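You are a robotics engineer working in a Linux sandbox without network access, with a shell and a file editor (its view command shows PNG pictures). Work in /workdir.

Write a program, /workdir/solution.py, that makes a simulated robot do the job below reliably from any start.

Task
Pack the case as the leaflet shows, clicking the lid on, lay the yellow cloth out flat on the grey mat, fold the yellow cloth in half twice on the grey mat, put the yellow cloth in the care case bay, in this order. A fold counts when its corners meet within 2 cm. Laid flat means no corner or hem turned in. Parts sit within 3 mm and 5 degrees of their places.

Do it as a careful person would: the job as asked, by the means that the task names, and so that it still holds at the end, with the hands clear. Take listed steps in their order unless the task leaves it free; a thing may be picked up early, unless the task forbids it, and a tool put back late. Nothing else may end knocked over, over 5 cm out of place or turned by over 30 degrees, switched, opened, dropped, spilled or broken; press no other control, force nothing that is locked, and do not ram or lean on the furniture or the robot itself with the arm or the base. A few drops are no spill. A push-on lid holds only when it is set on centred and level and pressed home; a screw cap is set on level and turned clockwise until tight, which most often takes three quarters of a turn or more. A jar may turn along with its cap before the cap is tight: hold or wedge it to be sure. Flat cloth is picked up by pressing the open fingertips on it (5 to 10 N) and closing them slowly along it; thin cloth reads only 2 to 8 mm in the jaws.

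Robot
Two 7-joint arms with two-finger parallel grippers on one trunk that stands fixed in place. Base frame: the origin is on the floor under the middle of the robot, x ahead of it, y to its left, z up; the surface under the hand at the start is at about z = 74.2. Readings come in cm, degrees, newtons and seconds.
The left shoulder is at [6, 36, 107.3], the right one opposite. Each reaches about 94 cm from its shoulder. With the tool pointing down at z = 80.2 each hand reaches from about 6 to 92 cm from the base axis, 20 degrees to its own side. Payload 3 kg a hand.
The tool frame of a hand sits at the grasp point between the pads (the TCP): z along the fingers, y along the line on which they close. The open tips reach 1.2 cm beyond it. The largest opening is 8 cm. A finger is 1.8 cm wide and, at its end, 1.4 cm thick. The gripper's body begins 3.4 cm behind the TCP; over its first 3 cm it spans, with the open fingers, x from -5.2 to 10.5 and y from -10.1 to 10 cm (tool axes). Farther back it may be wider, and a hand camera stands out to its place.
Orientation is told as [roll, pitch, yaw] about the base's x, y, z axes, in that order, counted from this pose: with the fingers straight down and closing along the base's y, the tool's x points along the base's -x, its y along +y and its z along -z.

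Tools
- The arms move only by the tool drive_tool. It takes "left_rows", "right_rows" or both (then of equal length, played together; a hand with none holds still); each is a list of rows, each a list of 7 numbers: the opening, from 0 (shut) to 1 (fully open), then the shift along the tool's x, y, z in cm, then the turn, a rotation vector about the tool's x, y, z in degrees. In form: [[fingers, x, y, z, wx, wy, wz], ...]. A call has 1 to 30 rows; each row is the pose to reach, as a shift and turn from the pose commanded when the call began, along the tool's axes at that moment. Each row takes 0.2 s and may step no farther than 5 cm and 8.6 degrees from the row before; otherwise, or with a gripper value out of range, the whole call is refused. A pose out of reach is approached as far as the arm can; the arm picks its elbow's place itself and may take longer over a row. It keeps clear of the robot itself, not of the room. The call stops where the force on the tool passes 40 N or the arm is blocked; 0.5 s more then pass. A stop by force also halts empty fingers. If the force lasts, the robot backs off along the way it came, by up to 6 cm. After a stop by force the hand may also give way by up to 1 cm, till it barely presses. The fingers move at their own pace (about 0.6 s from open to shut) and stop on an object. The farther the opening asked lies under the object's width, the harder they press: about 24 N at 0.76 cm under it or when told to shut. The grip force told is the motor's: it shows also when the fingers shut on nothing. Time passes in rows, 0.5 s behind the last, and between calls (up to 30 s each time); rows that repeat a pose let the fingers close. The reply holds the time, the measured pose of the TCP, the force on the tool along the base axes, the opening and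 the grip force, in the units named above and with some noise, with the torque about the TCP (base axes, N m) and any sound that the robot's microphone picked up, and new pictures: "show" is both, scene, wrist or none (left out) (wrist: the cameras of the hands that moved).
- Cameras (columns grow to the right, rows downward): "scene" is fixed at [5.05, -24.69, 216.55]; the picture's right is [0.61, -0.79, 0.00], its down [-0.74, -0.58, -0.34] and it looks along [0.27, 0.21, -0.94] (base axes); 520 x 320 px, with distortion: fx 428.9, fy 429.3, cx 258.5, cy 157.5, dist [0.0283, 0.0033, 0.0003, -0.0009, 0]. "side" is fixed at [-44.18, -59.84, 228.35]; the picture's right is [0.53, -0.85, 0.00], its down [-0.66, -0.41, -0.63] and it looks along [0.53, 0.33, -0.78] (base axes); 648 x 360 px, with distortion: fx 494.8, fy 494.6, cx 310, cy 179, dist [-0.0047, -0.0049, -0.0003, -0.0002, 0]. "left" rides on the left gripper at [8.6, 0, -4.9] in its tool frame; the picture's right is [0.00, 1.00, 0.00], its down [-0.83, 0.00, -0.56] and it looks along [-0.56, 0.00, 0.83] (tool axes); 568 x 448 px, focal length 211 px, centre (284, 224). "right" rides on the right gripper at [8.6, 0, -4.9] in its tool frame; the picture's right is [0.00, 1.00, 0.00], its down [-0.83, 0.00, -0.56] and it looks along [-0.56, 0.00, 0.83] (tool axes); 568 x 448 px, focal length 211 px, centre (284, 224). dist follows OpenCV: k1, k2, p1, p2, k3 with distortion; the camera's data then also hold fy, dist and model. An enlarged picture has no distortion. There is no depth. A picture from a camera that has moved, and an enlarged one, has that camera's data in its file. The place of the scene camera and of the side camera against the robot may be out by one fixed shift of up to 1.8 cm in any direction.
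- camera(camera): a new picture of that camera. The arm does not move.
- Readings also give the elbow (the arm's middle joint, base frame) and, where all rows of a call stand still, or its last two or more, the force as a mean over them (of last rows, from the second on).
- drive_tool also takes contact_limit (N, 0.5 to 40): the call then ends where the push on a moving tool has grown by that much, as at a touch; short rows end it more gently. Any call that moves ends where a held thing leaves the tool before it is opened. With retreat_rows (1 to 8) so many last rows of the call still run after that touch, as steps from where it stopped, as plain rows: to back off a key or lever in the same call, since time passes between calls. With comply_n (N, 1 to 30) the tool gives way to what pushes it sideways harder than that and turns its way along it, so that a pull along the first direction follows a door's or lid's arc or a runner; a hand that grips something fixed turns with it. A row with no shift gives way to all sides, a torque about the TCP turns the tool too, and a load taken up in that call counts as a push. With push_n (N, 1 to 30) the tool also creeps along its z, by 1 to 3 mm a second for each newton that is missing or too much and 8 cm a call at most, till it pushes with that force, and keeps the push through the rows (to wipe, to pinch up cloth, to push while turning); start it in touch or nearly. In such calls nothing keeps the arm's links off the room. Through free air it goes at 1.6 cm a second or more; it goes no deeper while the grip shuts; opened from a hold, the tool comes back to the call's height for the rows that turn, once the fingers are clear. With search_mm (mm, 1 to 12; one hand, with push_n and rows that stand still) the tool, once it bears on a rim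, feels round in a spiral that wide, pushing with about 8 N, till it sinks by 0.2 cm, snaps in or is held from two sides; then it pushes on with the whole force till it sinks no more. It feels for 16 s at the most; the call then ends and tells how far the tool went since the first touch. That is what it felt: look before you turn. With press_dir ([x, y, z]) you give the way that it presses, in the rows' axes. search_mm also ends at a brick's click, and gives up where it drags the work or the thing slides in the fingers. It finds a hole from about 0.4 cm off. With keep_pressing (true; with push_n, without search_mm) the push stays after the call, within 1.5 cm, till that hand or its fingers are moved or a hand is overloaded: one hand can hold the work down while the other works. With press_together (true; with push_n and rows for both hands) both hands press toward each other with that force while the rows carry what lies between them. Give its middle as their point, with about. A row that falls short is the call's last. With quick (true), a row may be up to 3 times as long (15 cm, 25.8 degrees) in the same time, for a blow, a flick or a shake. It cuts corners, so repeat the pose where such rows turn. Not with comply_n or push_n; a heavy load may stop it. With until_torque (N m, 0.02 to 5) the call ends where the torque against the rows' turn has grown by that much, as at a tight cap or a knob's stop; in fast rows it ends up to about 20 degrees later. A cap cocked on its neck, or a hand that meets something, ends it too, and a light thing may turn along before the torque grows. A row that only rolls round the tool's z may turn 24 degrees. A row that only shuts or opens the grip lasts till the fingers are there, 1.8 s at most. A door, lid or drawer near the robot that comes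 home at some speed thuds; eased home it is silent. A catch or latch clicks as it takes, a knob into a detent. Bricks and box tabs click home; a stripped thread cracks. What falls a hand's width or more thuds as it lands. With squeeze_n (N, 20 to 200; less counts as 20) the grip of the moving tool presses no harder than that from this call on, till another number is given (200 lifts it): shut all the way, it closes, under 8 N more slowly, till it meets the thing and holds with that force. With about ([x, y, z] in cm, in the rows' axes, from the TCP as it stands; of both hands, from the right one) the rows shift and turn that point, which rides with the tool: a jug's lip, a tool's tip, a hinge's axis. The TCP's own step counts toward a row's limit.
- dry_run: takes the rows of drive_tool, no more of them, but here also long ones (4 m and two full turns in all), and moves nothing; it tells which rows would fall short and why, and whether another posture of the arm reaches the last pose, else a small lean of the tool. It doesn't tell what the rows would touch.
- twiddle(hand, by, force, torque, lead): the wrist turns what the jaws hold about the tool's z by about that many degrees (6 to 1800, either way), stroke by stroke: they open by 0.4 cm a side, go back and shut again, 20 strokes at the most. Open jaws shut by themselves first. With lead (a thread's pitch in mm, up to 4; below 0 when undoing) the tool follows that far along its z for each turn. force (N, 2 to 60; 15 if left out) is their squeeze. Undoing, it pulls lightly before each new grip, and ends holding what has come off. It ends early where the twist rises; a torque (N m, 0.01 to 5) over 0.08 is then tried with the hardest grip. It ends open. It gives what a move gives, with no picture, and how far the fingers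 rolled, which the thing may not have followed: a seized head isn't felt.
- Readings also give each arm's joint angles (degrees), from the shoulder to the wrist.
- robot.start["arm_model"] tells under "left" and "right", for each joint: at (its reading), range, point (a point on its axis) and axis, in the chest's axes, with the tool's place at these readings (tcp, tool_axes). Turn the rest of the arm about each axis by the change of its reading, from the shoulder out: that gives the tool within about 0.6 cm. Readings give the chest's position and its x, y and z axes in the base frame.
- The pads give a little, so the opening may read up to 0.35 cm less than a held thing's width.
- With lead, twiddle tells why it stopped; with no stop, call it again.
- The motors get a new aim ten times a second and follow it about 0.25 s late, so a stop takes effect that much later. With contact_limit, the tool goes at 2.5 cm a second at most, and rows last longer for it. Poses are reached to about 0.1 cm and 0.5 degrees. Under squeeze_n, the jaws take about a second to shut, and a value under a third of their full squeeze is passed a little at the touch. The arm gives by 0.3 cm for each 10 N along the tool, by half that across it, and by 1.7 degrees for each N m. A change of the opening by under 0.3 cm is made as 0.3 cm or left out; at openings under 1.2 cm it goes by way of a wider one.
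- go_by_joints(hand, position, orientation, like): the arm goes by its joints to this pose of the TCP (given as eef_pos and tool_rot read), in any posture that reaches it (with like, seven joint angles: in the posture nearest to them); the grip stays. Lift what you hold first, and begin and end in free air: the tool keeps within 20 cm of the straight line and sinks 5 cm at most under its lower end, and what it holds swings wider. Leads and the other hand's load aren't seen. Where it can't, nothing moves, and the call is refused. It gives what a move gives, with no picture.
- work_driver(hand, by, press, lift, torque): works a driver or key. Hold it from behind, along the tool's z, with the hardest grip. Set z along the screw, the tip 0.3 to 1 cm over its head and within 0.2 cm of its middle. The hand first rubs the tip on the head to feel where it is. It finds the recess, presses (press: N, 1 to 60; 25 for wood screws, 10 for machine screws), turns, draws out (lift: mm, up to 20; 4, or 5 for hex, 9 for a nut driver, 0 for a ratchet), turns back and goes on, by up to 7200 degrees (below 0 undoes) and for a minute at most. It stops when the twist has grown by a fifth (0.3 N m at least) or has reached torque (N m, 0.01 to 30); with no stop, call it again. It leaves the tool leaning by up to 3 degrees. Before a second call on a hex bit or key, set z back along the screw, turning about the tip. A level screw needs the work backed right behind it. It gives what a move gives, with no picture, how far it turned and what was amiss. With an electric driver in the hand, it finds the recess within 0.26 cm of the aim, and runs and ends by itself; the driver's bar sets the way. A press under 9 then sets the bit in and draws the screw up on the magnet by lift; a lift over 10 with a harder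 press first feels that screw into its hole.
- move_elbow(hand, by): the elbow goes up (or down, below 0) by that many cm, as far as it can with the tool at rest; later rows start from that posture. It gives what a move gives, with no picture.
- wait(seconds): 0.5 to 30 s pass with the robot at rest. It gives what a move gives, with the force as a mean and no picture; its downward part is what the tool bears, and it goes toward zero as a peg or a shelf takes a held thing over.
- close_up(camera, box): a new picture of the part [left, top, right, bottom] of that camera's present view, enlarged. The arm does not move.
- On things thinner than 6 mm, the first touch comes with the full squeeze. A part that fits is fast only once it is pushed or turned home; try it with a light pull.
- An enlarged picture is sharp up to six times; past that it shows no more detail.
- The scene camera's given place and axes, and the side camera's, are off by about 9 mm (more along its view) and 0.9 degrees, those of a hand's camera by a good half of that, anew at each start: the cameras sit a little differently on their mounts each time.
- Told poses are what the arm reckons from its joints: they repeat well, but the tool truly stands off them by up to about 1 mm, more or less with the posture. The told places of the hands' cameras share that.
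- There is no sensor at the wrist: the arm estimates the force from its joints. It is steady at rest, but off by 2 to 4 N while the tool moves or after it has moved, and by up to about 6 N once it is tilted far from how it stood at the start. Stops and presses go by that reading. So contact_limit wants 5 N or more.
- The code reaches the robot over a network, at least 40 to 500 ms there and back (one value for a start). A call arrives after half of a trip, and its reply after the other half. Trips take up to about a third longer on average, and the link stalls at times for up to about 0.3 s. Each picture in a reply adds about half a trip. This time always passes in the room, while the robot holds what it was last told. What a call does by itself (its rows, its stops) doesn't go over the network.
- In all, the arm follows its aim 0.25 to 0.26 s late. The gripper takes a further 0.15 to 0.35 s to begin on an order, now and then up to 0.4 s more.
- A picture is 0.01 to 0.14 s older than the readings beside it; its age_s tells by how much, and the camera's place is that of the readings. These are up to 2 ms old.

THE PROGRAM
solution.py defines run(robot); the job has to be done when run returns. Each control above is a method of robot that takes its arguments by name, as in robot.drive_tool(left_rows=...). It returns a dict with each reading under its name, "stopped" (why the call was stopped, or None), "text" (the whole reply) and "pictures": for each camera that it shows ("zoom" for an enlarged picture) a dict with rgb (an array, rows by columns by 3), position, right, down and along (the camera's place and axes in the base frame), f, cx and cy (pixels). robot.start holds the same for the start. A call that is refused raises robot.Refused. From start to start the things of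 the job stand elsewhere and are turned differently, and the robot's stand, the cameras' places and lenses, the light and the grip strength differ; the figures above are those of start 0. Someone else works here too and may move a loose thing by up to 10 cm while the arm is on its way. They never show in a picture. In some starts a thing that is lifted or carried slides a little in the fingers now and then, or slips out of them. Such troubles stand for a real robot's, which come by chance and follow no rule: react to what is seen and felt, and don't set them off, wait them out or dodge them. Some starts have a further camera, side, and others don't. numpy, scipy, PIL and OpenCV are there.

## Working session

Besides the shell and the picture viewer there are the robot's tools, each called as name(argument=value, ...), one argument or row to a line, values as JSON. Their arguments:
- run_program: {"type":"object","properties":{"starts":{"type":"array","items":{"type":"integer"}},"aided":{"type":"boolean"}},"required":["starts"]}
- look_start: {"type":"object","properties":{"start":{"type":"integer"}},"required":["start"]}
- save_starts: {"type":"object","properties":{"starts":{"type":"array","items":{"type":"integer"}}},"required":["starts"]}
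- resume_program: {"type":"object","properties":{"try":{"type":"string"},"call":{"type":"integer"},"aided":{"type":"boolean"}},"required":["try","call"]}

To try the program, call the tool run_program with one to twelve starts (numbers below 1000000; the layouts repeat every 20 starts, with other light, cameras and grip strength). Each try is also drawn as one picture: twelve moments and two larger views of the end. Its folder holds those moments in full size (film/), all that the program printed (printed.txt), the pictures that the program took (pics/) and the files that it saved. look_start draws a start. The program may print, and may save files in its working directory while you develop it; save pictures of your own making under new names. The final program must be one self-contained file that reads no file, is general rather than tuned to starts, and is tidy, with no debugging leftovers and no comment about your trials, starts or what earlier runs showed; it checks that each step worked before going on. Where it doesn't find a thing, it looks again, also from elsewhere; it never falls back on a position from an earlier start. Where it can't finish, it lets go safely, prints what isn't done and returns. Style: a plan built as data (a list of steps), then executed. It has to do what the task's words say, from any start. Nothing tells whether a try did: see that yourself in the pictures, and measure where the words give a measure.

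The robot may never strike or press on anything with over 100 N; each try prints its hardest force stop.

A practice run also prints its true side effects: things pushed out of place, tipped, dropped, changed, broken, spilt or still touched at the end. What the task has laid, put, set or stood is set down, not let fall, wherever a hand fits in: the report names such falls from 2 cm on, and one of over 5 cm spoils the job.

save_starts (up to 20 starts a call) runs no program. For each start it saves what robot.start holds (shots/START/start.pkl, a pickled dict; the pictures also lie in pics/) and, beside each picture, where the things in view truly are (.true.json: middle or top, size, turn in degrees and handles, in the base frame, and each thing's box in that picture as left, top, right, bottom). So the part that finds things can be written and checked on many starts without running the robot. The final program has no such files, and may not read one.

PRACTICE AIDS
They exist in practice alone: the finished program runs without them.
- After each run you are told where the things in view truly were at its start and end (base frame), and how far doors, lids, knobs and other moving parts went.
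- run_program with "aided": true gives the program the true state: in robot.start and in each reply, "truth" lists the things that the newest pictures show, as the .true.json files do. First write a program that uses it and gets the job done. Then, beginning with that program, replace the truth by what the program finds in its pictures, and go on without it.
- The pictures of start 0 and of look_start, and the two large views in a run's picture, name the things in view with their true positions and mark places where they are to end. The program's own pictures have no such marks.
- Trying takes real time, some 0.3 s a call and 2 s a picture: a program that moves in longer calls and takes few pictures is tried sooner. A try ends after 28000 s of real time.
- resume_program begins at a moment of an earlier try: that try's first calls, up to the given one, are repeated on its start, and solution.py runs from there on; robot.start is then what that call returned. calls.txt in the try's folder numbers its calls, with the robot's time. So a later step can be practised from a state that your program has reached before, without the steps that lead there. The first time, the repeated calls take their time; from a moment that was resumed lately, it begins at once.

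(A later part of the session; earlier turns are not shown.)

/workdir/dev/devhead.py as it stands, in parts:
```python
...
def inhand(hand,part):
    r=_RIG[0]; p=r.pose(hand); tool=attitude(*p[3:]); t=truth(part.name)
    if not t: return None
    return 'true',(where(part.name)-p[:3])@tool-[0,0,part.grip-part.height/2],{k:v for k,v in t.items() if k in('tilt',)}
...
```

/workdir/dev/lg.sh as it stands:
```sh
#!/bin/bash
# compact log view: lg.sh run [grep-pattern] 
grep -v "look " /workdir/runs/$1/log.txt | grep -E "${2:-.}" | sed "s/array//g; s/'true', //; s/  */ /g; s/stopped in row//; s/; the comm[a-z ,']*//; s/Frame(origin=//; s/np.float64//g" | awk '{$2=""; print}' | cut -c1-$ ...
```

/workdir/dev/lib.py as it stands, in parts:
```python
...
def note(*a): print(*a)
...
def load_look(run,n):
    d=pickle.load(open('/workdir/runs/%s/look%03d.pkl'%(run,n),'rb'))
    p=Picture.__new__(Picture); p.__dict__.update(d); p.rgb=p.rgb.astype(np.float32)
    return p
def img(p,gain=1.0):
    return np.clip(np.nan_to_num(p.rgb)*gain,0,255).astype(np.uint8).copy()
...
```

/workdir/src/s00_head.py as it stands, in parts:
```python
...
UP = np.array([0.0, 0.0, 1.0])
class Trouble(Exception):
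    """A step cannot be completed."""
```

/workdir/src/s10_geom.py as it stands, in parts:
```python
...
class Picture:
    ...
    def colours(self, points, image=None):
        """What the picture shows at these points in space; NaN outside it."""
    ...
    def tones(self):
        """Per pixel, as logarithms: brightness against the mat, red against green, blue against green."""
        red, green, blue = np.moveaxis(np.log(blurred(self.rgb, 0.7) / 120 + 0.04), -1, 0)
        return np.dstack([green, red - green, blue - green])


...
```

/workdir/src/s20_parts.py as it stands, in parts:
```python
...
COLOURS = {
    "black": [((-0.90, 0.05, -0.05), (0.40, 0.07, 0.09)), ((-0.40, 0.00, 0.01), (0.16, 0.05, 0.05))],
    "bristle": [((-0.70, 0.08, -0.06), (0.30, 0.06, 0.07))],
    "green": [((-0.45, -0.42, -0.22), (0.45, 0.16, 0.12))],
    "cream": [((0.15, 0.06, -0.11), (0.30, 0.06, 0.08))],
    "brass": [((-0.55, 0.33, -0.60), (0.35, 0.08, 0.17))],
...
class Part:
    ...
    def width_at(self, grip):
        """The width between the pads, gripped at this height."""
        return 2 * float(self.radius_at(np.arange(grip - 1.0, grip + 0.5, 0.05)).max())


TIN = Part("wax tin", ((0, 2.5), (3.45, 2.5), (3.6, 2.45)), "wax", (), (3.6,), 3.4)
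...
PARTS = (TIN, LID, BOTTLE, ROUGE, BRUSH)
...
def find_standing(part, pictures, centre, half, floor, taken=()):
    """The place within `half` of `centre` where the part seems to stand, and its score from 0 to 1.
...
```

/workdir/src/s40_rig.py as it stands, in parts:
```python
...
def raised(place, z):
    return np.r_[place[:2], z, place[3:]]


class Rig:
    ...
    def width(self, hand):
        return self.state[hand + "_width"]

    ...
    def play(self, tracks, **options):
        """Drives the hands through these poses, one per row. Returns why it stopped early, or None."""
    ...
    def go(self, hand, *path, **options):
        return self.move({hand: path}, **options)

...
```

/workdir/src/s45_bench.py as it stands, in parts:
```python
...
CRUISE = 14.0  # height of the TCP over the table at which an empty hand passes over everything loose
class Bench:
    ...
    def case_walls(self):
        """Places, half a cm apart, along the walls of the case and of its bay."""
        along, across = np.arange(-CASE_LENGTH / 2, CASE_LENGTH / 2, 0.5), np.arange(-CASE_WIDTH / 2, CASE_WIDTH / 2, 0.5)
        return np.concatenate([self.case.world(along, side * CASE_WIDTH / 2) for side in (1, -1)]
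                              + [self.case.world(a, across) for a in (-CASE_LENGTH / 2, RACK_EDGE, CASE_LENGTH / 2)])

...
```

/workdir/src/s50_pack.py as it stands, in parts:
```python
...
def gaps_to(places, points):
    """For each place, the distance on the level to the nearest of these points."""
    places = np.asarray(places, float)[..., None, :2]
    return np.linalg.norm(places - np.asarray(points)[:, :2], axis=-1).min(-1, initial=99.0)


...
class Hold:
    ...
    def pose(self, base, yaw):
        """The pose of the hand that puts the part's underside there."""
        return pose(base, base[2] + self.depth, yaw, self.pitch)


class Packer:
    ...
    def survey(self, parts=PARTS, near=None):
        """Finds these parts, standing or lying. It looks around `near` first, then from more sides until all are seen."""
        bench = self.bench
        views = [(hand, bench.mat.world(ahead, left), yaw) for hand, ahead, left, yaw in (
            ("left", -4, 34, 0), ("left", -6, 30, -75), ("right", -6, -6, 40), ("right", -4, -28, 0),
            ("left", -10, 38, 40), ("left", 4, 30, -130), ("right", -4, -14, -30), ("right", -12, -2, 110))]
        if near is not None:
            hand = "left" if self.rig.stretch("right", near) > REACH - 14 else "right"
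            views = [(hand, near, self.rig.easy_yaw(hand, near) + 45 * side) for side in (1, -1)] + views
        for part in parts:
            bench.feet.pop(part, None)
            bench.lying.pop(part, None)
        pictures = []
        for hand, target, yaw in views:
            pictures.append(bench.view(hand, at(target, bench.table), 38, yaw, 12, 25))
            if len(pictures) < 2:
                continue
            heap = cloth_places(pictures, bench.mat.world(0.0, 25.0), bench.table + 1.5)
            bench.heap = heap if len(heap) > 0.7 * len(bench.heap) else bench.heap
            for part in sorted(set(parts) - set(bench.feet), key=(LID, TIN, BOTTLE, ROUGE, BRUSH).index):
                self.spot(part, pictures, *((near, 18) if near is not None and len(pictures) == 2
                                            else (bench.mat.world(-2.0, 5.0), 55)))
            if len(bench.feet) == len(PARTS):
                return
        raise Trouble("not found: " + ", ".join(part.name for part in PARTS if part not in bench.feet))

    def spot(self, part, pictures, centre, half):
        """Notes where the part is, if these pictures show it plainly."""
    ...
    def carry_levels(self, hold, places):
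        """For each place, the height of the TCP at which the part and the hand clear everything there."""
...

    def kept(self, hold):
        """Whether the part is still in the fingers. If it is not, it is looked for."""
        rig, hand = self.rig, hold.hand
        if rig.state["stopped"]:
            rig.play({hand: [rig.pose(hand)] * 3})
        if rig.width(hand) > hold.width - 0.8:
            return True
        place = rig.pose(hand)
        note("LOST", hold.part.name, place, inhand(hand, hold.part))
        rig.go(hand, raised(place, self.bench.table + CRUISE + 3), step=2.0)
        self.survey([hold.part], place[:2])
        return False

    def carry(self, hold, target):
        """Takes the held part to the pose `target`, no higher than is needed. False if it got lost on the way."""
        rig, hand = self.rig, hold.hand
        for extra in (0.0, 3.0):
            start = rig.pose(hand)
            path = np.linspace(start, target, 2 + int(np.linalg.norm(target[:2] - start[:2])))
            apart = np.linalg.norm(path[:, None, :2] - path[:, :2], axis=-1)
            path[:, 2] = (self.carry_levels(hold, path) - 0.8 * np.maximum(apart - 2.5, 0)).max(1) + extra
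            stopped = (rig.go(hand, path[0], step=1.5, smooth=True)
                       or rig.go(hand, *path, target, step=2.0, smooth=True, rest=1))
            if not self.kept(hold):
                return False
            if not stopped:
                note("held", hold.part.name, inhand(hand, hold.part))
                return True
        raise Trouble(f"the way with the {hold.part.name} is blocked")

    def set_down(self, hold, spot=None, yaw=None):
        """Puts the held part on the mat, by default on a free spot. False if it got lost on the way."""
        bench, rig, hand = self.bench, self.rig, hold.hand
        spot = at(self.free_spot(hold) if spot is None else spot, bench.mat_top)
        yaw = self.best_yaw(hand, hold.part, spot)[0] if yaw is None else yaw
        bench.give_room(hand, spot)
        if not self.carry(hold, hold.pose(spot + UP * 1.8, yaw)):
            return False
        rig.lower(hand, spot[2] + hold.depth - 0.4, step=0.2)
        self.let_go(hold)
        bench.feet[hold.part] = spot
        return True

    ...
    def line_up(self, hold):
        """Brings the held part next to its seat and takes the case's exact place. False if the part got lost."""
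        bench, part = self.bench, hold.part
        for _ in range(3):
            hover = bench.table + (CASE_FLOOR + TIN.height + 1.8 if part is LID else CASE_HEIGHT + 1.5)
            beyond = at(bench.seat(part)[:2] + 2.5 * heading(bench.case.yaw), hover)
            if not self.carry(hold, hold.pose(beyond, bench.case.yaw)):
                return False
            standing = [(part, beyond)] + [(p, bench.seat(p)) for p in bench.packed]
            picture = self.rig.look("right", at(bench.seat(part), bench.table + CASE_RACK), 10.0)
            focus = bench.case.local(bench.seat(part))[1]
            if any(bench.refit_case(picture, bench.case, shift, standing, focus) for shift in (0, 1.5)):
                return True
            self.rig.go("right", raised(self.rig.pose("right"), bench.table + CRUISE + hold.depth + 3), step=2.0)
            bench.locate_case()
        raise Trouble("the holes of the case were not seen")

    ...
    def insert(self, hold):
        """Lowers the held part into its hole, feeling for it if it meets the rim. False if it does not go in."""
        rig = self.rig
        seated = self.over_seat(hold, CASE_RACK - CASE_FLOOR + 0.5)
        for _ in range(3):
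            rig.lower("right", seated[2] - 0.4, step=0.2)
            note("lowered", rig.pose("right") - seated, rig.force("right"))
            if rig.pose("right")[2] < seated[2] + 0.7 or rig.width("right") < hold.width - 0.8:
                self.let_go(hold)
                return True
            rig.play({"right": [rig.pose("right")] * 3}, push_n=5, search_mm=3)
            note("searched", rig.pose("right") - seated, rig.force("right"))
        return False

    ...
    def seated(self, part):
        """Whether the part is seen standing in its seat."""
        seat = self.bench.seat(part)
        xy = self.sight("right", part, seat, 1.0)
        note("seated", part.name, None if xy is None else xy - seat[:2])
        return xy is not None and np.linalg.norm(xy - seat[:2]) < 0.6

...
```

```bash
cd /workdir && cat src/s20_parts.py; dev/lg.sh 066_start9 'flat\?|STOP|spread|press' 190 | tail -16
```

```text
# ---------------------------------------------------------------- the parts and the case

# Each colour as (middle, spread) of Picture.tones; further entries are the same colour under glare.
COLOURS = {
    "black": [((-0.90, 0.05, -0.05), (0.40, 0.07, 0.09)), ((-0.40, 0.00, 0.01), (0.16, 0.05, 0.05))],
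    "bristle": [((-0.70, 0.08, -0.06), (0.30, 0.06, 0.07))],
    "green": [((-0.45, -0.42, -0.22), (0.45, 0.16, 0.12))],
    "cream": [((0.15, 0.06, -0.11), (0.30, 0.06, 0.08))],
    "brass": [((-0.55, 0.33, -0.60), (0.35, 0.08, 0.17))],
    "beech": [((-0.35, 0.23, -0.38), (0.35, 0.05, 0.11))],
    "rouge": [((-0.60, 0.60, -0.15), (0.45, 0.12, 0.12))],
    "blue": [((-0.50, -0.35, 0.30), (0.50, 0.20, 0.17))],
    "wax": [((0.38, 0.14, -0.54), (0.25, 0.07, 0.16)), ((0.58, 0.08, -0.38), (0.15, 0.05, 0.09))],
    "red": [((-0.60, 0.77, -0.18), (0.45, 0.13, 0.12)), ((-0.20, 0.55, -0.08), (0.30, 0.10, 0.08)),
            ((0.12, 0.36, -0.01), (0.22, 0.08, 0.06))],
    "pine": [((0.25, 0.16, -0.30), (0.30, 0.07, 0.09))],
}
# The sides of a lying part are lit from above.
LIT_COLOURS = {
    "green": [((-0.25, -0.38, -0.18), (0.35, 0.14, 0.10))],
    "cream": [((0.52, 0.03, -0.06), (0.20, 0.05, 0.07))],
    "brass": [((0.25, 0.15, -0.42), (0.35, 0.08, 0.15))],
    "beech": [((0.15, 0.21, -0.32), (0.25, 0.05, 0.07))],
    "blue": [((-0.10, -0.35, 0.33), (0.35, 0.15, 0.12))],
}


def likeness(tones, colour, lit=False):
    shades = (COLOURS | LIT_COLOURS if lit else COLOURS)[colour]
    misfit = np.min([(((tones - middle) / spread) ** 2).sum(-1) for middle, spread in shades], 0)
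    return np.exp(-0.25 * misfit).astype(np.float32)


@dataclass(frozen=True)
class Part:
    """A round part standing on its foot."""
    name: str
    profile: tuple  # (height, radius) from the foot up
    top: str        # the colour of its top
    bands: tuple    # (from, to, colour) up its side
    rings: tuple    # heights at which an edge runs round it
    grip: float     # height of the grasp point

    @property
    def height(self):
        return self.profile[-1][0]

    @property
    def radius(self):
        return max(r for _, r in self.profile)

    def radius_at(self, height):
        return np.interp(height, *zip(*self.profile), left=0.0, right=0.0)

    @property
    def lying_height(self):
        return float(self.radius_at(2.0))

    def width_at(self, grip):
        """The width between the pads, gripped at this height."""
        return 2 * float(self.radius_at(np.arange(grip - 1.0, grip + 0.5, 0.05)).max())


TIN = Part("wax tin", ((0, 2.5), (3.45, 2.5), (3.6, 2.45)), "wax", (), (3.6,), 3.4)
LID = Part("red lid", ((0, 2.7), (1.15, 2.7), (1.3, 2.55)), "red", (), (0.05, 1.15), 1.4)
BOTTLE = Part("polish bottle", ((0, 1.7), (6.2, 1.7), (7.2, 1.03), (8.6, 1.03), (8.7, 0.95)), "black",
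              ((1.7, 5.6, "cream"), (5.7, 7.1, "green")), (1.6, 5.65, 7.2, 8.6), 6.0)
ROUGE = Part("rouge stick", ((0, 1.15), (5.8, 1.15), (6.1, 0.95)), "rouge",
             ((0.4, 4.2, "blue"),), (0.25, 4.3, 5.8), 5.4)
BRUSH = Part("wax brush", ((0, 0.88), (4.1, 0.88), (4.11, 0.92), (5.4, 0.92), (7.15, 1.15), (7.6, 0.9)), "bristle",
             ((0.3, 4.0, "beech"), (4.2, 5.3, "brass"), (5.6, 7.1, "bristle")), (0.05, 4.1, 5.4, 7.15), 5.0)
PARTS = (TIN, LID, BOTTLE, ROUGE, BRUSH)

CASE_LENGTH, CASE_WIDTH, CASE_HEIGHT = 29.0, 24.0, 3.4
CASE_FLOOR, CASE_RACK = 0.6, 2.05  # heights over the table of its floor and of the rack with the holes
BAY_MIDDLE, RACK_EDGE = -3.9, 6.2
HOLE_ROW = 9.97
HOLES = {BOTTLE: (8.58, 1.76), TIN: (2.03, 2.56), ROUGE: (-4.02, 1.2), BRUSH: (-8.92, 0.95)}  # (to the left, radius)


def standing_score(part, picture, tones, places, floor):
    """How well the colours fit the part standing at each place, and how much the picture tells there."""
    towards = picture.position[:2] - places
    distance = np.linalg.norm(towards, axis=-1, keepdims=True) + 1e-6
    towards = towards / distance
    across = np.stack([-towards[..., 1], towards[..., 0]], -1)

    def seen(image, spots):
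        values = [picture.colours(at(places + r * (np.cos(a) * towards + np.sin(a) * across), floor + h), image)
                  for h, r, a in spots]
        return np.mean(values, 0)

    image = likeness(tones, part.top)
    radius = part.profile[-1][1]
    inside = seen(image, [(part.height, radius * k, a) for k in (0.35, 0.8) for a in np.arange(0, 6.2, np.pi / 4)])
    rim = float(part.radius_at(part.height - 0.5)) + 0.55
    outside = seen(image, [(part.height - 0.2, rim, a) for a in np.linspace(1.5, 2 * np.pi - 1.5, 7)])
    score, weight = inside - outside, np.ones(inside.shape)
    slant = np.clip(distance[..., 0] / (picture.position[2] - floor - part.height / 2) / 0.4, 0, 1) ** 2
    for low, high, colour in part.bands:
        spots = [(h, part.radius_at(h), a) for h in np.linspace(low, high, 5)[1:-1] for a in (-0.6, 0, 0.6)]
        score = score + slant * seen(likeness(tones, colour), spots) / np.sqrt(len(part.bands))
        weight = weight + slant / np.sqrt(len(part.bands))
    return np.nan_to_num(score), np.where(np.isnan(score), 0, weight)


def find_standing(part, pictures, centre, half, floor, taken=()):
    """The place within `half` of `centre` where the part seems to stand, and its score from 0 to 1.

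    `taken` lists (place, radius) of discs where it cannot be.
    """
    grid = Grid(centre, half, 3)
    places = grid.places()
    scores, weights = zip(*(standing_score(part, p, p.tones(), places, floor) for p in pictures))
    score = sum(scores) / (sum(weights) + 0.15 * len(pictures))
    for xy, radius in taken:
        score[np.linalg.norm(places - xy[:2], axis=-1) < radius + part.radius - 0.3] = 0
    cell, best = peak(score)
    return grid.places(cell), best


def behind(part, points, eye, margin):
    """Which points the part hides from the eye; all are given from its foot, along its own axes."""
    rays = (eye - points) / np.linalg.norm(eye - points, axis=1, keepdims=True)
    path = points[:, None] + rays[:, None] * np.arange(0.15, 12, 0.15)[None, :, None]
    radii = part.radius_at(path[..., 2])
    return ((np.linalg.norm(path[..., :2], axis=-1) < radii + margin) & (radii > 0)).any(1)


def outline(part, foot, axis, eye):
    """Visible edge points of the part and the direction of the edge at each, in its own axes; and those axes."""
    sideways = unit(np.cross(axis, eye - foot))
    axes = np.stack([np.cross(sideways, axis), sideways, axis], 1)
    eye = (eye - foot) @ axes
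    points, tangents = [], []
    for height in part.rings:
        angles = np.arange(0, 2 * np.pi, 0.1 if len(part.rings) < 3 else 0.2)
        points.append(at(part.radius_at(height) * np.stack([np.cos(angles), np.sin(angles)], 1), height))
        tangents.append(at(np.stack([-np.sin(angles), np.cos(angles)], 1), 0.0))
    heights = np.arange(0.3, part.height - 0.2, 0.25)
    radii = part.radius_at(heights)
    grazing = np.arccos(np.clip(radii / max(eye[0], 1e-6), -1, 1))
    for side in (1, -1):
        points.append(at(radii[:, None] * np.stack([np.cos(grazing), side * np.sin(grazing)], 1), heights))
        tangents.append(np.tile(UP, (len(heights), 1)))
    points, tangents = np.concatenate(points), np.concatenate(tangents)
    shown = ~behind(part, points, eye, -0.03)
    return points[shown], tangents[shown], axes


def edge_offsets(picture, tones, points, tangents, reach):
    """For each edge point: its pixel, the normal there, and the way along it to the strongest edge within `reach` cm."""
    pixels = picture.pixels(points)
    along = picture.pixels(points + 0.01 * tangents) - pixels
    normals = np.stack([-along[:, 1], along[:, 0]], 1) / np.linalg.norm(along, axis=1, keepdims=True)
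    scale = picture.f / np.linalg.norm(points - picture.position, axis=1).mean()
    steps = np.arange(-np.ceil(reach * scale) - 3, np.ceil(reach * scale) + 3.1, 0.5)
    uv = (pixels[:, None] + steps[None, :, None] * normals[:, None]).astype(np.float32)
    lines = cv2.remap(tones, uv, None, cv2.INTER_LINEAR, borderMode=cv2.BORDER_REPLICATE) * [1, 2, 2]
    strength = np.linalg.norm(ndimage.gaussian_filter1d(lines, 2.5, axis=1, order=1), axis=-1)
    shown = np.isfinite(strength).all(1) & ((pixels > 2) & (pixels < np.array(tones.shape[1::-1]) - 3)).all(1)
    strength[~shown] = 0
    strength *= np.exp(-0.5 * (steps / (reach * scale + 1)) ** 2)
    best = strength[:, 4:-4].argmax(1) + 4
    return pixels, normals, steps[best], strength.max(1), shown, scale


def fit_edges(picture, model, guess, reaches, stiffness=0.0):
    """Adjusts `guess` until the edges of model(guess) lie on the picture's; also gives the share that do."""
    tones, start = picture.tones(), np.array(guess, float)
    guess = start
    for reach in reaches:
        place = model(guess)
        pixels, normals, offsets, strength, shown, scale = edge_offsets(picture, tones, *place(guess), reach)
        weights = np.clip(strength / 0.012, 0, 1)

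        def misses(trial):
            return (((picture.pixels(place(trial)[0]) - pixels) * normals).sum(1) - offsets) / scale

        guess = optimize.least_squares(lambda t: np.r_[weights * misses(t), stiffness * (t - start)], guess,
                                       loss="cauchy", f_scale=max(0.025, reach / 5)).x
    return guess, float(np.sum((np.abs(misses(guess)) < 0.05) & (weights > 0.4)) / max(shown.sum(), 25))


def fit_standing(part, picture, xy, floor):
    """The exact place of a standing part near `xy`, and the share of its edges that were found."""
    def model(near):
        points, tangents, axes = outline(part, at(near, floor), UP, picture.position)
        return lambda trial: (points @ axes.T + at(trial, floor), tangents @ axes.T)

    away = unit(xy - picture.position[:2])
    return max((fit_edges(picture, model, xy + shift * away, (0.4, 0.25, 0.15, 0.1)) for shift in (0, 0.5, 1.0, -0.5)),
               key=lambda result: result[1])


def find_lying(part, pictures, centre, half, floor):
    """Where a tall part seems to lie on its side: its grasp point, the bearing from its top to its foot, and a score."""
    grid = Grid(centre, half, 3)
    stripes = [*part.bands, (part.bands[-1][1] + 0.2, part.height - 0.1, part.top)][:3]
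    if part is BOTTLE:
        stripes.append((0.1, 1.5, "green"))
    tones = np.array([grid.view(picture, floor + part.lying_height, picture.tones()) for picture in pictures])
    shown = np.isfinite(tones[..., 0]).sum(0)
    maps = [(np.nan_to_num(likeness(tones, colour, lit=True)).sum(0) / np.maximum(shown, 1.3)).astype(np.float32)
            for _, _, colour in stripes]
    offsets = Grid((0, 0), 7.5, grid.density).places()
    best = (None, 0.0, -1.0)
    for yaw in np.arange(0.0, 360.0, 5.0):
        local = Frame(np.zeros(2), yaw).local(offsets)
        heights = part.grip - local[..., 0]
        out = np.abs(local[..., 1]) - part.radius_at(heights)
        scores = []
        for (low, high, _), image in zip(stripes, maps):
            level = (heights > low) & (heights < high)
            inside, outside = level & (out < -0.15), level & (out > 0.3) & (out < 1.0)
            scores.append(cv2.filter2D(image, -1, (inside / inside.sum() - 0.6 * outside / outside.sum()).astype(np.float32)))
        cell, score = peak((np.mean(scores, 0) + np.min(scores, 0)) / 2)
        if score > best[2]:
            best = (grid.places(cell), float(yaw), score)
    return best


def find_case(picture, table):
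    """The case's rough frame, with `ahead` pointing from the bay to the holes."""
    grid = Grid(picture.position, 55, 2.5)
    pine = likeness(grid.view(picture, table + CASE_HEIGHT - 1, picture.tones()), "pine")
    case, step = find_rectangle(pine, grid, CASE_LENGTH, CASE_WIDTH, np.arange(-90, 90, 3))
    if step < 0.1:
        return None
    return max((find_holes(picture, Frame(case.origin, case.yaw + flip), table, list(HOLES), 3.0, 6) for flip in (0, 180)),
               key=lambda result: result[1])[0]


def find_holes(picture, case, table, parts, shift, swing):
    """The frame near `case` in which these parts' holes look darkest against their rims, and by how much."""
    shade = picture.tones()[..., 0].copy()
    grid = Grid(case.world(HOLE_ROW, 0.0), shift, 5)
    ring = heading(np.arange(0, 360, 20)).T
    best = (case, -np.inf)
    for yaw in case.yaw + np.arange(-swing, swing + 0.1, 1.5):
        steps = []
        for left, radius in (HOLES[part] for part in parts):
            centres = (grid.places() + left * heading(yaw + 90))[:, :, None]
            inner, outer = (picture.colours(at(centres + r * ring, table + CASE_RACK), shade)
                            for r in (radius - 0.2, radius + 0.2))
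            steps.append(np.clip(np.nan_to_num(outer - inner), -0.2, 0.2).mean(-1))
        cell, score = peak(np.mean(steps, 0))
        if score > best[1]:
            best = (Frame(grid.places(cell) - HOLE_ROW * heading(yaw), float(yaw)), score)
    return best


def fit_hole(picture, centre, radius, standing):
    """The exact middle of a hole near `centre`, and the share of its rim that was found.

    `standing` lists (part, foot) of upright parts that may hide some of the rim.
    """
    angles = np.arange(0, 360, 6)
    rim, tangents = at(radius * heading(angles).T, 0.0), at(heading(angles + 90).T, 0.0)

    def model(near):
        shown = np.ones(len(rim), bool)
        for part, foot in standing:
            shown &= ~behind(part, rim + at(near, centre[2]) - foot, picture.position - foot, 0.2)
        shown |= shown.sum() < 10
        return lambda trial: (rim[shown] + at(trial, centre[2]), tangents[shown])

    return fit_edges(picture, model, centre[:2], (0.45, 0.25, 0.15, 0.1))


def fit_case(picture, case, table, parts, standing=(), focus=0.0):
    """The case's exact frame from these parts' holes, truest near the place `focus` of their row; or None."""
    lefts = np.array([HOLES[part][0] for part in parts])
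    expected = at(case.world(HOLE_ROW, lefts), table + CASE_RACK)
    middles, shares = map(np.array, zip(*(fit_hole(picture, centre, HOLES[part][1], standing)
                                          for centre, part in zip(expected, parts))))
    found = shares > np.where(np.linalg.norm(middles - expected[:, :2], axis=1) < 0.3, 0.58, 0.8)
    if not found[np.argmin(np.abs(lefts - focus))] and found.sum() < 2:
        return None
    lefts, middles, shares = lefts[found], middles[found], shares[found]
    yaw = bearing(np.polyfit(lefts, middles, 1)[0]) - 90 if np.ptp(lefts) > 10 else case.yaw
    origins = middles - Frame(np.zeros(2), yaw).world(HOLE_ROW, lefts)
    if np.ptp(origins, axis=0).max() > 0.5:
        return None
    return Frame(np.average(origins, 0, shares ** 4 / (4 + (lefts - focus) ** 2)), yaw)


696.8  spread [[38.0,-21.6,0.3],[38.7,6.0,1.4],[64.4,6.0,0.1],[65.1,-20.6,0.1]] 0.94 2.1 {}
696.8  flat? 799.02 [26.57 25.34 26.91 27.61] [0.6 3.11 1.23 1.02] [0.81 1.99 1.69 0.68] 14.84
708.6  press ('l', ([40.36, 4.39, 0. , 0. ]), ([ 0.03, -0.02, 0.17]), (1.0)) ('r', ([ 40.14, -19.41, 0. , 0. ]), ([ 0.06, -0.01, 0.15]), (7.0))
719.4  spread [[34.1,-21.8,0.1],[34.7,7.0,1.4],[62.0,6.8,0.2],[62.7,-21.1,0.1]] 1.0 1.6 {}
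719.4  flat? 841.46 [27.97 27.13 27.24 28.86] [0.27 2.81 2.35 0.76] [0.46 1.37 1.05 0.61] 16.75
730.7  press ('l', ([60.02, 4.55, 0. , 0. ]), ([0. , 0.03, 0.14]), (4.2)) ('r', ([ 60.44, -18.77, 0. , 0. ]), ([0. , 0.02, 0.15]), (3.8))
740.6  spread [[36.7,-21.7,0.1],[37.6,6.7,1.4],[66.1,7.5,0.1],[66.0,-21.8,0.3]] 0.99 1.4 {}
740.6  flat? 862.6 [28.8 28.8 28.31 28.46] [0.39 0.71 0.45 0.63] [0.29 0.54 0.71 0.56] 15.82
752.2  press ('l', ([39.46, 5.18, 0. , 0. ]), ([ 0.05, -0. , 0.18]), (0.8)) ('r', ([ 38.78, -19.47, 0. , 0. ]), ([-0.06, 0.06, 0.15]), (2.1))
752.9  STOP 1 (left hand): the force on the tool passed its limit at 40 N (the readings are from after the None
761.3  spread [[36.7,-21.7,0.1],[37.6,6.7,1.4],[66.1,7.5,0.1],[66.0,-21.8,0.3]] 0.99 1.4 {}
761.3  flat? 863.06 [28.67 28.83 28.48 28.48] [0.28 0.69 0.45 0.7 ] [0.21 0.44 0.75 0.55] 15.76
773.0  press ('l', ([64.13, 5.31, 0. , 0. ]), ([0.02, 0.02, 0.15]), (3.2)) ('r', ([ 63.81, -19.71, 0. , 0. ]), ([0.02, 0.01, 0.14]), (3.6))
782.1  spread [[37.2,-21.6,0.1],[38.3,6.8,1.4],[66.9,7.7,0.1],[66.6,-21.8,0.3]] 1.0 1.4 {}
782.1  flat? 867.53 [28.85 28.97 28.52 28.54] [0.3 0.68 0.41 0.74] [0.21 0.47 0.62 0.57] 15.89
794.1  press ('l', ([ 64.96, 5.7 , -46.9 , 0. ]), ([-0.01, 0.03, 0.14]), (4.6)) ('r', ([ 64.66, -19.89, 43.57, 0. ]), ([-0.06, 0.02, 0.12]), (4.4))
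```

```bash
cd /workdir && for s in 6 11 7; do echo == $s; dev/lg.sh 066_start$s . 200; done
```

```text
== 6
0.0  variant 1
64.1  case ([ 53.01, -31.04]), yaw=0.37701560618582164) 2.0 err [ 0.01 -0.04]
70.9  survey red lid [44.91 31.89] 0.71
70.9  survey wax tin [53.27 23.01] 0.77
70.9  survey polish bottle [42.77 40.07] 0.53
70.9  lying [32.25 24.07] 265.0 0.13
70.9  survey rouge stick [52.37 30.73] 0.85
70.9  survey wax brush [45.51 49.48] 0.71
87.0  cloth gap wax tin 0.35
89.6  sight wax tin none 0.21
102.8  survey wax tin [65.85 40.84] 0.34
107.8  survey wax tin [65.29 43.22] 0.42
112.7  survey wax tin [68.86 29.84] 0.36
121.7  survey wax tin [68.86 29.84] 0.35
126.3  survey wax tin [68.86 29.84] 0.34
131.2  survey wax tin [64.96 43.43] 0.35
141.3  survey wax tin [68.89 29.88] 0.29
152.2  survey wax tin [68.89 29.88] 0.28
162.2  survey wax tin [68.89 29.88] 0.27
162.2  TROUBLE not found: wax tin
== 11
0.0  variant 1
57.7  case ([ 43.08, -51.06]), yaw=0.12048840488634482) 2.0 err [ 0.08 -0.06]
64.6  survey red lid [31.6 8.7] 0.7
64.6  survey wax tin [42.38 18.29] 0.6
64.6  survey polish bottle [40.54 32.02] 0.73
64.6  survey rouge stick [33.34 2.75] 0.77
64.6  survey wax brush [33.23 15.02] 0.6
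78.1  cloth gap wax tin 0.68
83.0  sight wax tin [42.62 18.31] 0.4 0.92 err [0.12 0.01]
88.3  gripped wax tin 4.89 [ 0.01 -0.05 -0.03 0.1 -0.1 0. ] [170. -0. 0.] (([-0.13, -0.02, 0.14]), {'tilt': 0})
97.0  STOP 6 (right hand): the held thing left the toolNone
98.3  LOST wax tin [ 36.53 -11.97 79.48 12.5 -0.4 0.4 ] (([-1.54, 3.49, 1.92]), {'tilt': 0})
108.1  survey wax tin [37.29 -8.23] 0.76
125.5  sight wax tin [37.34 -8.25] 0.46 0.91 err [ 0.04 -0.05]
133.2  gripped wax tin 4.94 [ 0.01 0.01 -0.03 -0.4 0.1 -0.2 ] [0. 0. 0.] (([ 0.05, -0.05, 0.04]), {'tilt': 0})
141.0  held wax tin (([-0. , 0.03, 0.08]), {'tilt': 0})
141.0  case ([ 43.05, -51.17]), yaw=0.3076859537692229) 0 err [ 0.05 -0.17]
146.7  lowered [ 0.01 -0.01 -0.01 -0.41 0. -0.1 ] [-0.2 1.3 -0.1]
150.1  sight wax tin none 0.2
150.1  seated wax tin None
157.4  survey wax tin [ 53.22 -49.16] 0.54
160.0  sight wax tin none 0.18
167.3  survey wax tin [ 53.72 -46.2 ] 0.23
170.8  survey wax tin [55.97 14.99] 0.41
175.5  survey wax tin [57.31 15.27] 0.34
182.9  survey wax tin [57.31 15.27] 0.32
187.2  survey wax tin [57.31 15.27] 0.3
193.1  survey wax tin [54.92 24.43] 0.3
202.8  survey wax tin [51.2 28.58] 0.22
213.4  survey wax tin [51.2 28.58] 0.22
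222.7  survey wax tin [51.2 28.58] 0.21
222.7  TROUBLE not found: wax tin
== 7
0.0  variant 1
58.9  case ([ 47.99, -40.92]), yaw=-0.1044599306041647) 2.0 err [-0.01 0.08]
66.0  survey red lid [45.92 41.6 ] 0.7
66.0  survey wax tin [39.93 26.32] 0.76
66.0  survey polish bottle [48.74 26.42] 0.79
66.0  survey rouge stick [38.84 17.81] 0.78
66.0  survey wax brush [34.35 15.64] 0.57
66.0  lying [38.6 27.67] 265.0 0.19
80.4  sight wax brush [34.26 15.75] 0.82 0.83 err [-0.04 0.15]
86.0  gripped wax brush 1.81 [ 0.05 -0. 0.01 0. 0. -0.3 ] [10. 0. 0.] (([ 0.02, -0.04, 0.01]), {'tilt': 1})
91.6  held wax brush (([ 0.07, -0.04, 0.85]), {'tilt': 1})
100.2  sight wax tin [39.9 26.37] 0.46 0.97 err [0. 0.07]
106.6  gripped wax tin 4.86 [ 0.01 0.01 0.01 -0.2 -0.1 -0.1 ] [10. 0. 0.] (([0.01, 0.02, 0.01]), {'tilt': 0})
118.3  held wax tin (([-0. , -0.02, -0.01]), {'tilt': 0})
118.3  case ([ 47.97, -40.9 ]), yaw=-0.07223378340158604) 0 err [-0.03 0.1 ]
126.9  lowered [ 0.01 0.04 0.35 -0.23 -0.4 -0.3 ] [-1.3 -1.5 1.6]
130.5  sight wax tin [ 57.99 -38.79] 0.47 0.94 err [-0.01 0.11]
130.5  seated wax tin [0.05 0.1 ]
133.5  sight red lid [45.84 41.5 ] 0.77 0.98 err [ 0.04 -0. ]
139.4  gripped red lid 0.0 [-0.02 -0.04 -0.05 0. -0.2 0. ] [0. 0. 0.] (([-6.98, 4.24, 0.02]), {'tilt': 0})
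141.1  blocked [45.82 41.46 75.35 0. -0.2 0. ] [45.84 41.5 75.4 0. 0. 0. ] [ 0.6 -1.4 2.3]
148.7  survey red lid [52.91 45.79] 0.79
153.0  sight red lid [52.91 45.58] 0.78 0.99 err [ 0.11 -0.12]
158.7  gripped red lid 5.3 [-0.02 -0.05 0.03 -0.1 0.2 0. ] [0. 0. 0.] (([ 0.09, 0.07, -0.02]), {'tilt': 0})
171.9  held red lid (([0. , 0.04, 0.25]), {'tilt': 0})
186.6  sight red lid [37.02 -0.26] 0.79 1.0 err [-0.08 0.04]
194.3  gripped red lid 5.3 [-0.05 -0.01 0.01 0. 0. 0. ] [0. 0. 0.] (([-0.13, -0.03, -0.04]), {'tilt': 0})
202.5  held red lid (([-0.12, -0.02, -0.02]), {'tilt': 0})
202.5  case ([ 47.99, -40.85]), yaw=-0.09084220949405619) 0 err [-0.01 0.15]
211.9  lowered [ 0.02 -0.08 0.09 0.09 0.3 0. ] [-1.1 -1. 1.4]
214.2  heard: snap ['heard']
214.2  pushed [ 0.05 -0.1 -0.06 0.09 0. 0.2 ] [-4.5 -0.2 15.3]
225.0  pressed -0.01 [-8.6 -2.7 29.9] ['snap']
226.4  sight red lid [ 58.1 -38.83] 0.76 0.99 err [0. 0.07]
226.4  seated red lid [0.14 0.01]
231.8  sight polish bottle [48.65 26.51] 0.83 0.87 err [0.05 0.11]
238.2  gripped polish bottle 3.3 [-0.04 0.01 -0.07 -0.1 0.1 -0.2 ] [0. 0. 0.] (([ 0.01, -0.01, -0.12]), {'tilt': 0})
248.8  LOST polish bottle [ 60.61 -32.25 84.85 0. 0. 0. ] (([ 0.41, -0.05, 2.2 ]), {'tilt': 1})
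257.9  survey polish bottle [ 60.99 -28.05] 0.36
257.9  lying [ 56.37 -30.11] 30.0 0.15
261.3  survey polish bottle [ 60.46 -28.27] 0.34
261.3  lying [ 56.37 -30.16] 30.0 0.16
269.7  survey polish bottle [ 60.46 -28.27] 0.33
269.7  lying [ 56.37 -30.16] 30.0 0.16
281.2  survey polish bottle [ 47.13 -10.52] 0.37
281.2  lying [ 53.85 -10.43] 165.0 0.17
290.1  survey polish bottle [ 47.13 -10.52] 0.35
290.1  lying [ 71.88 -33.93] 100.0 0.18
300.9  survey polish bottle [ 47.13 -10.52] 0.33
300.9  lying [ 71.88 -33.93] 100.0 0.18
316.7  survey polish bottle [ 47.13 -10.52] 0.32
316.7  lying [ 71.88 -33.93] 100.0 0.18
333.8  survey polish bottle [ 47.6 -11.31] 0.25
333.8  lying [ 71.66 -33.57] 90.0 0.16
349.4  survey polish bottle [35.28 -7.07] 0.24
349.4  lying [ 71.66 -33.57] 90.0 0.16
349.4  TROUBLE not found: polish bottle
```

```bash
cd /workdir && cat dev/lib.py; for s in 6 11 7; do grep -B1 -E "none|LOST|survey polish bottle" runs/066_start$s/log.txt | grep look | awk '{printf "%s:%s ", $1,$4}'; echo; done; ls runs/066_start7/film
```

```text
import glob, pickle, sys
sys.path.insert(0,'/workdir/dev')
from util import *
def note(*a): print(*a)
_src=''.join(open(f).read() for f in sorted(glob.glob('/workdir/src/s[0-8]*.py')))
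exec(compile(_src,'solution_src','exec'))
np.set_printoptions(precision=2,suppress=True,linewidth=200)
def load_look(run,n):
    d=pickle.load(open('/workdir/runs/%s/look%03d.pkl'%(run,n),'rb'))
    p=Picture.__new__(Picture); p.__dict__.update(d); p.rgb=p.rgb.astype(np.float32)
    return p
def img(p,gain=1.0):
    return np.clip(np.nan_to_num(p.rgb)*gain,0,255).astype(np.uint8).copy()
def dots(im,uv,col=(0,255,255),r=1):
    for u in np.asarray(uv).reshape(-1,2):
        if np.isfinite(u).all() and np.abs(u).max()<1e4: cv2.circle(im,(int(round(u[0])),int(round(u[1]))),r,col,-1)
    return im
89.6:15 
150.1:22 160.0:25 
257.9:27 261.3:28 269.7:29 281.2:30 290.1:31 300.9:32 316.7:33 333.8:34 349.4:35 
00_0s.png
01_23s.png
02_52s.png
03_76s.png
04_94s.png
05_115s.png
06_145s.png
07_171s.png
08_202s.png
09_240s.png
10_314s.png
11_350s.png
```

```bash
cd /workdir && python3 - <<'E'
exec(open('dev/lib.py').read())
T=[]
for r,n in (('066_start6',15),('066_start11',22),('066_start11',25),('066_start7',27),('066_start7',28),('066_start7',30)):
    p=load_look(r,n); im=cv2.resize(img(p),(500,394)); T.append(im)
    for t in p.truth:
        if t['name'] in('wax tin',) and r!='066_start7':
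            c=np.array(t['centre']); c[2]+=1.8
            tn=p.tones(); print(r,n,np.round(p.colours(c[None]+[[0,0,0],[1,0,0],[-1,0,0],[0,1,0]],tn),2).tolist(), p.colours(c[None]))
        if t['name'] in('polish bottle',) and r=='066_start7': print(n,t['centre'],t.get('tilt'))
cv2.imwrite('v/s.png',np.vstack([np.hstack(T[:3]),np.hstack(T[3:])])[:,:,::-1])
E
```

```text
066_start6 15 [[0.009999999776482582, 0.20999999344348907, -0.6600000262260437], [-0.019999999552965164, 0.20000000298023224, -0.6700000166893005], [0.029999999329447746, 0.20000000298023224, -0.6700000166893005], [-0.03999999910593033, 0.20000000298023224, -0.6600000262260437]] [[143.45 116.15  57.72]]
066_start11 22 [[0.009999999776482582, 0.20999999344348907, -0.6800000071525574], [-0.1599999964237213, 0.2199999988079071, -0.7099999785423279], [0.009999999776482582, 0.2199999988079071, -0.6800000071525574], [0.05000000074505806, 0.1899999976158142, -0.6399999856948853]] [[145.92 119.09  57.14]]
066_start11 25 [[0.009999999776482582, 0.1899999976158142, -0.6700000166893005], [-0.1599999964237213, 0.23000000417232513, -0.6800000071525574], [-0.009999999776482582, 0.20000000298023224, -0.6899999976158142], [-0.009999999776482582, 0.20000000298023224, -0.6800000071525574]] [[141.36 115.56  57.41]]
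27 [52.6, -32.8, 99.0] 13
28 [52.5, -32.9, 99.0] 13
30 [38.8, -19.5, 98.9] 12
```

View /workdir/v/s.png

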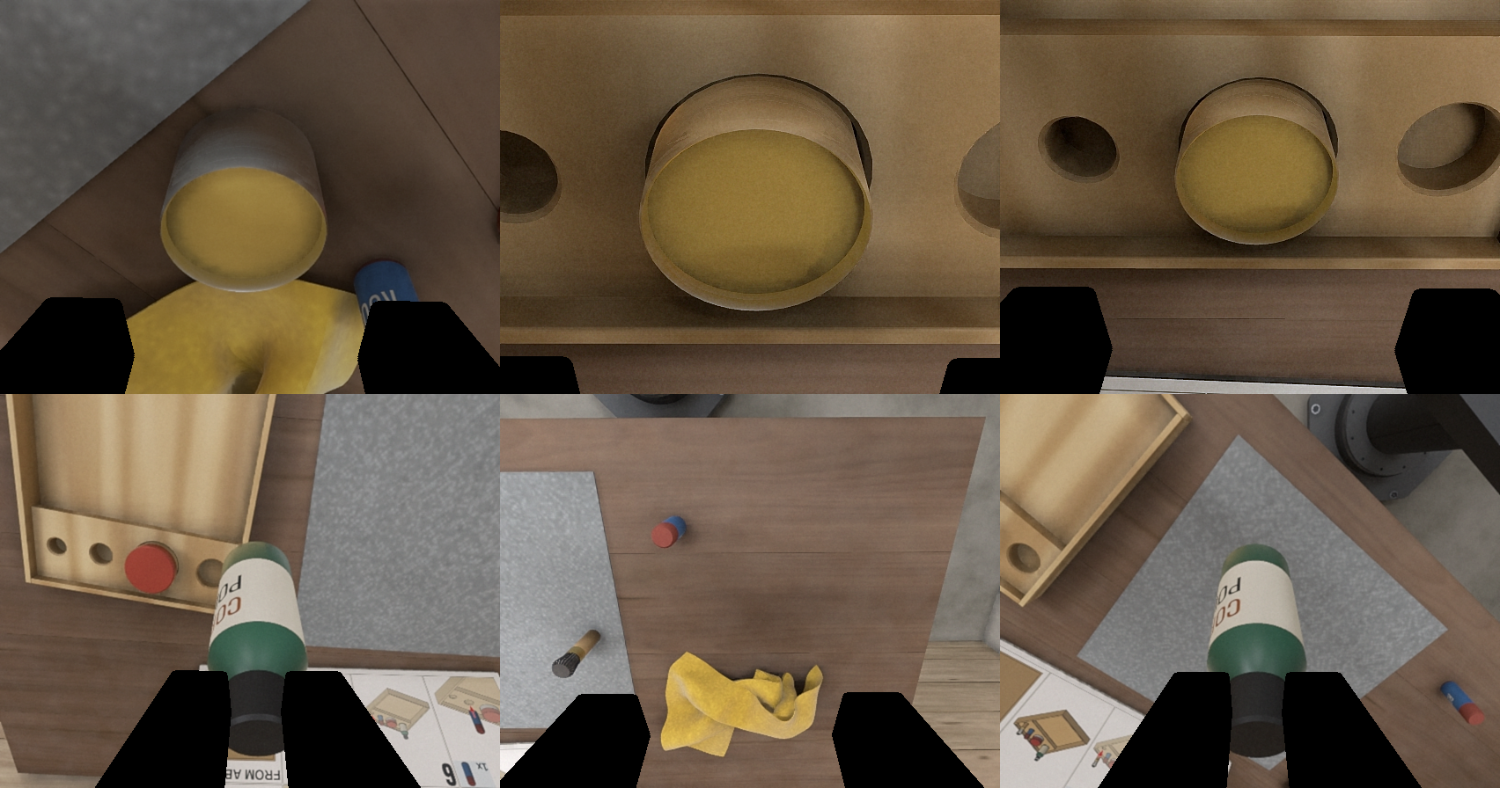

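```bash
cd /workdir && python3 - <<'E'
import re
p='src/s50_pack.py'; s=open(p).read()
old=s[s.index('    def kept(self, hold):'):s.index('    def set_down(self')]
new='''    def kept(self, hold):
        """Whether the part is still in the fingers, if only by a narrower place. If it is not, it is looked for."""
        rig, hand, part = self.rig, hold.hand, hold.part
        if rig.state["stopped"]:
            rig.play({hand: [rig.pose(hand)] * 3})
        if rig.width(hand) > hold.width - 0.25:
            return True
        if rig.width(hand) > 1.0 and part not in self.bench.lying:
            rig.play({hand: [rig.pose(hand)] * 4})
            depths = np.arange(hold.depth, part.height, 0.1)
            narrow = [depth for depth in depths if part.width_at(depth) < rig.width(hand) + 0.2]
            note("SLID", part.name, rig.width(hand), narrow[:1], inhand(hand, part))
            if rig.width(hand) > 1.0:
                hold.depth, hold.width = (narrow or [hold.depth])[0], rig.width(hand) + 0.1
                return True
        place = rig.pose(hand)
        note("LOST", part.name, place, inhand(hand, part))
        if rig.width(hand) > 1.0:
            return True
        rig.go(hand, raised(place, self.bench.table + CRUISE + 3), step=2.0)
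        self.survey([part], place[:2])
        return False

    def carry(self, hold, base, yaw):
        """Takes the held part's underside to `base`, no higher than is needed. False if it got lost on the way.

        It halts before the case, so that a part that has slid in the fingers is raised over the wall.
        """
        rig, hand = self.rig, hold.hand
        extra = 0.0
        for _ in range(6):
            start, target = rig.pose(hand), hold.pose(base, yaw)
            path = np.linspace(start, target, 2 + int(np.linalg.norm(target[:2] - start[:2])))
            apart = np.linalg.norm(path[:, None, :2] - path[:, :2], axis=-1)
            path[:, 2] = (self.carry_levels(hold, path) - 0.8 * np.maximum(apart - 2.5, 0)).max(1) + extra
            halt = int(np.argmax(gaps_to(path, self.bench.case_walls()) < hold.radius + 2.5))
            path = path[:halt] if halt > 4 else [*path, target]
            stopped = rig.go(hand, path[0], step=1.5, smooth=True) or rig.go(hand, *path, step=2.0, smooth=True, rest=1)
            if not self.kept(hold):
                return False
            if np.linalg.norm((rig.pose(hand) - hold.pose(base, yaw))[:3]) < 0.5:
                note("held", hold.part.name, inhand(hand, hold.part))
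                return True
            extra += 1.5 * bool(stopped)
        raise Trouble(f"the way with the {hold.part.name} is blocked")

'''
s=s.replace(old,new)
s=s.replace("if not self.carry(hold, hold.pose(spot + UP * 1.8, yaw)):","if not self.carry(hold, spot + UP * 1.8, yaw):")
s=s.replace("if not self.carry(hold, hold.pose(beyond, bench.case.yaw)):","if not self.carry(hold, beyond, bench.case.yaw):")
s=s.replace('if rig.pose("right")[2] < seated[2] + 0.7 or','if rig.pose("right")[2] < seated[2] + 1.1 or')
s=s.replace('''            if len(bench.feet) == len(PARTS):
                return
        raise Trouble("not found: "''','''            if len(bench.feet) == len(PARTS):
                return
            if len(pictures) == 4:
                self.mistaken = {part: [] for part in PARTS}
        raise Trouble("not found: "''')
open(p,'w').write(s)
p='src/s20_parts.py'; s=open(p).read()
s=s.replace('''((0.58, 0.08, -0.38), (0.15, 0.05, 0.09))],''','''((0.58, 0.08, -0.38), (0.15, 0.05, 0.09)),
            ((-0.03, 0.20, -0.67), (0.20, 0.04, 0.07))],''')
s=s.replace("further entries are the same colour under glare.","further entries are the same colour in glare or shade.")
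open(p,'w').write(s)
E
cat > dev/t_wax.py <<'E'
exec(open('dev/lib.py').read())
import re
full=list(COLOURS['wax'])
for s in range(12):
    run='066_start%d'%s; L=open('runs/%s/log.txt'%run).read().split('\n'); n=0; out=[]; first=True
    for l in L:
        if ' look ' in l: n=int(l.split()[3])
        if 'sight wax tin' in l or ('survey wax tin' in l and first):
            sv='survey' in l; P=[load_look(run,k) for k in ((n-1,n) if sv else (n,))]
            t=[t for t in P[-1].truth if t['name']=='wax tin']
            if not t: continue
            c=np.array(t[0]['centre']); r=[]
            for sh in (full[:2],full):
                COLOURS['wax']=sh
                if sv:
                    xy,sc=find_standing(TIN,P,c,55,74.); x2,s2=find_standing(TIN,P,c,55,74.,[(c,0.5)]); r.append('%.2f/%.2f'%(sc,s2)); first=False
                else:
                    xy,sc=find_standing(TIN,P,c,4,c[2]-1.8); r.append('%.2f(%.1f)'%(sc,np.linalg.norm(xy-c[:2])))
            out.append('>'.join(r))
    print(s,*out)
E
python3 dev/t_wax.py; grep -n -E "^ *[0-9]+ .*(78[0-9])\." runs/066_start9/calls.txt | cut -c1-120 | head; tail -3 runs/066_start9/calls.txt | cut -c1-150
```

```text
0 0.78/0.42>0.78/0.42 0.56(0.1)>0.66(0.0) 0.42(0.4)>0.70(0.4) 0.48(0.2)>0.57(0.1)
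1 0.75/0.51>0.76/0.51 0.47(0.4)>0.63(0.2) 0.44(0.4)>0.58(0.4)
2 0.69/0.41>0.69/0.43 0.38(0.2)>0.44(0.5) 0.34(1.4)>0.58(0.1) 0.42(0.1)>0.59(0.1)
3 0.77/0.49>0.77/0.49 0.29(0.1)>0.63(0.1) 0.42(0.3)>0.63(0.1) 0.46(0.4)>0.61(0.4)
4 0.68/0.48>0.68/0.47 0.34(0.1)>0.63(0.4) 0.51(0.1)>0.60(0.1)
5 0.80/0.55>0.80/0.55 0.43(0.1)>0.63(0.1) 0.00(4.3)>0.00(4.3) 0.37(1.4)>0.50(0.5) 0.39(0.3)>0.55(0.0)
6 0.76/0.48>0.77/0.50 0.22(0.5)>0.61(0.4)
7 0.76/0.49>0.76/0.49 0.47(0.4)>0.67(0.0) 0.46(0.3)>0.58(0.4)
8 0.79/0.38>0.79/0.39 0.42(0.4)>0.70(0.4) 0.44(0.1)>0.71(0.4) 0.36(0.2)>0.63(0.0)
9 0.56/0.48>0.69/0.50 0.36(0.4)>0.64(0.1) 0.39(1.4)>0.47(0.4) 0.47(0.2)>0.57(0.1)
10 0.75/0.44>0.75/0.46 0.43(0.4)>0.65(0.4) 0.36(0.4)>0.66(0.4) 0.50(0.2)>0.61(0.1)
11 0.62/0.39>0.73/0.43 0.41(0.4)>0.50(0.3) 0.49(0.1)>0.69(0.1) 0.18(1.0)>0.61(0.1) 0.19(0.9)>0.62(0.1)
366:366 782.1 s drive_tool
367:367 782.2 s close_up
368:368 786.3 s drive_tool
369:369 788.8 s drive_tool
384 823.8 s drive_tool
385 825.2 s drive_tool
386 826.6 s drive_tool
```

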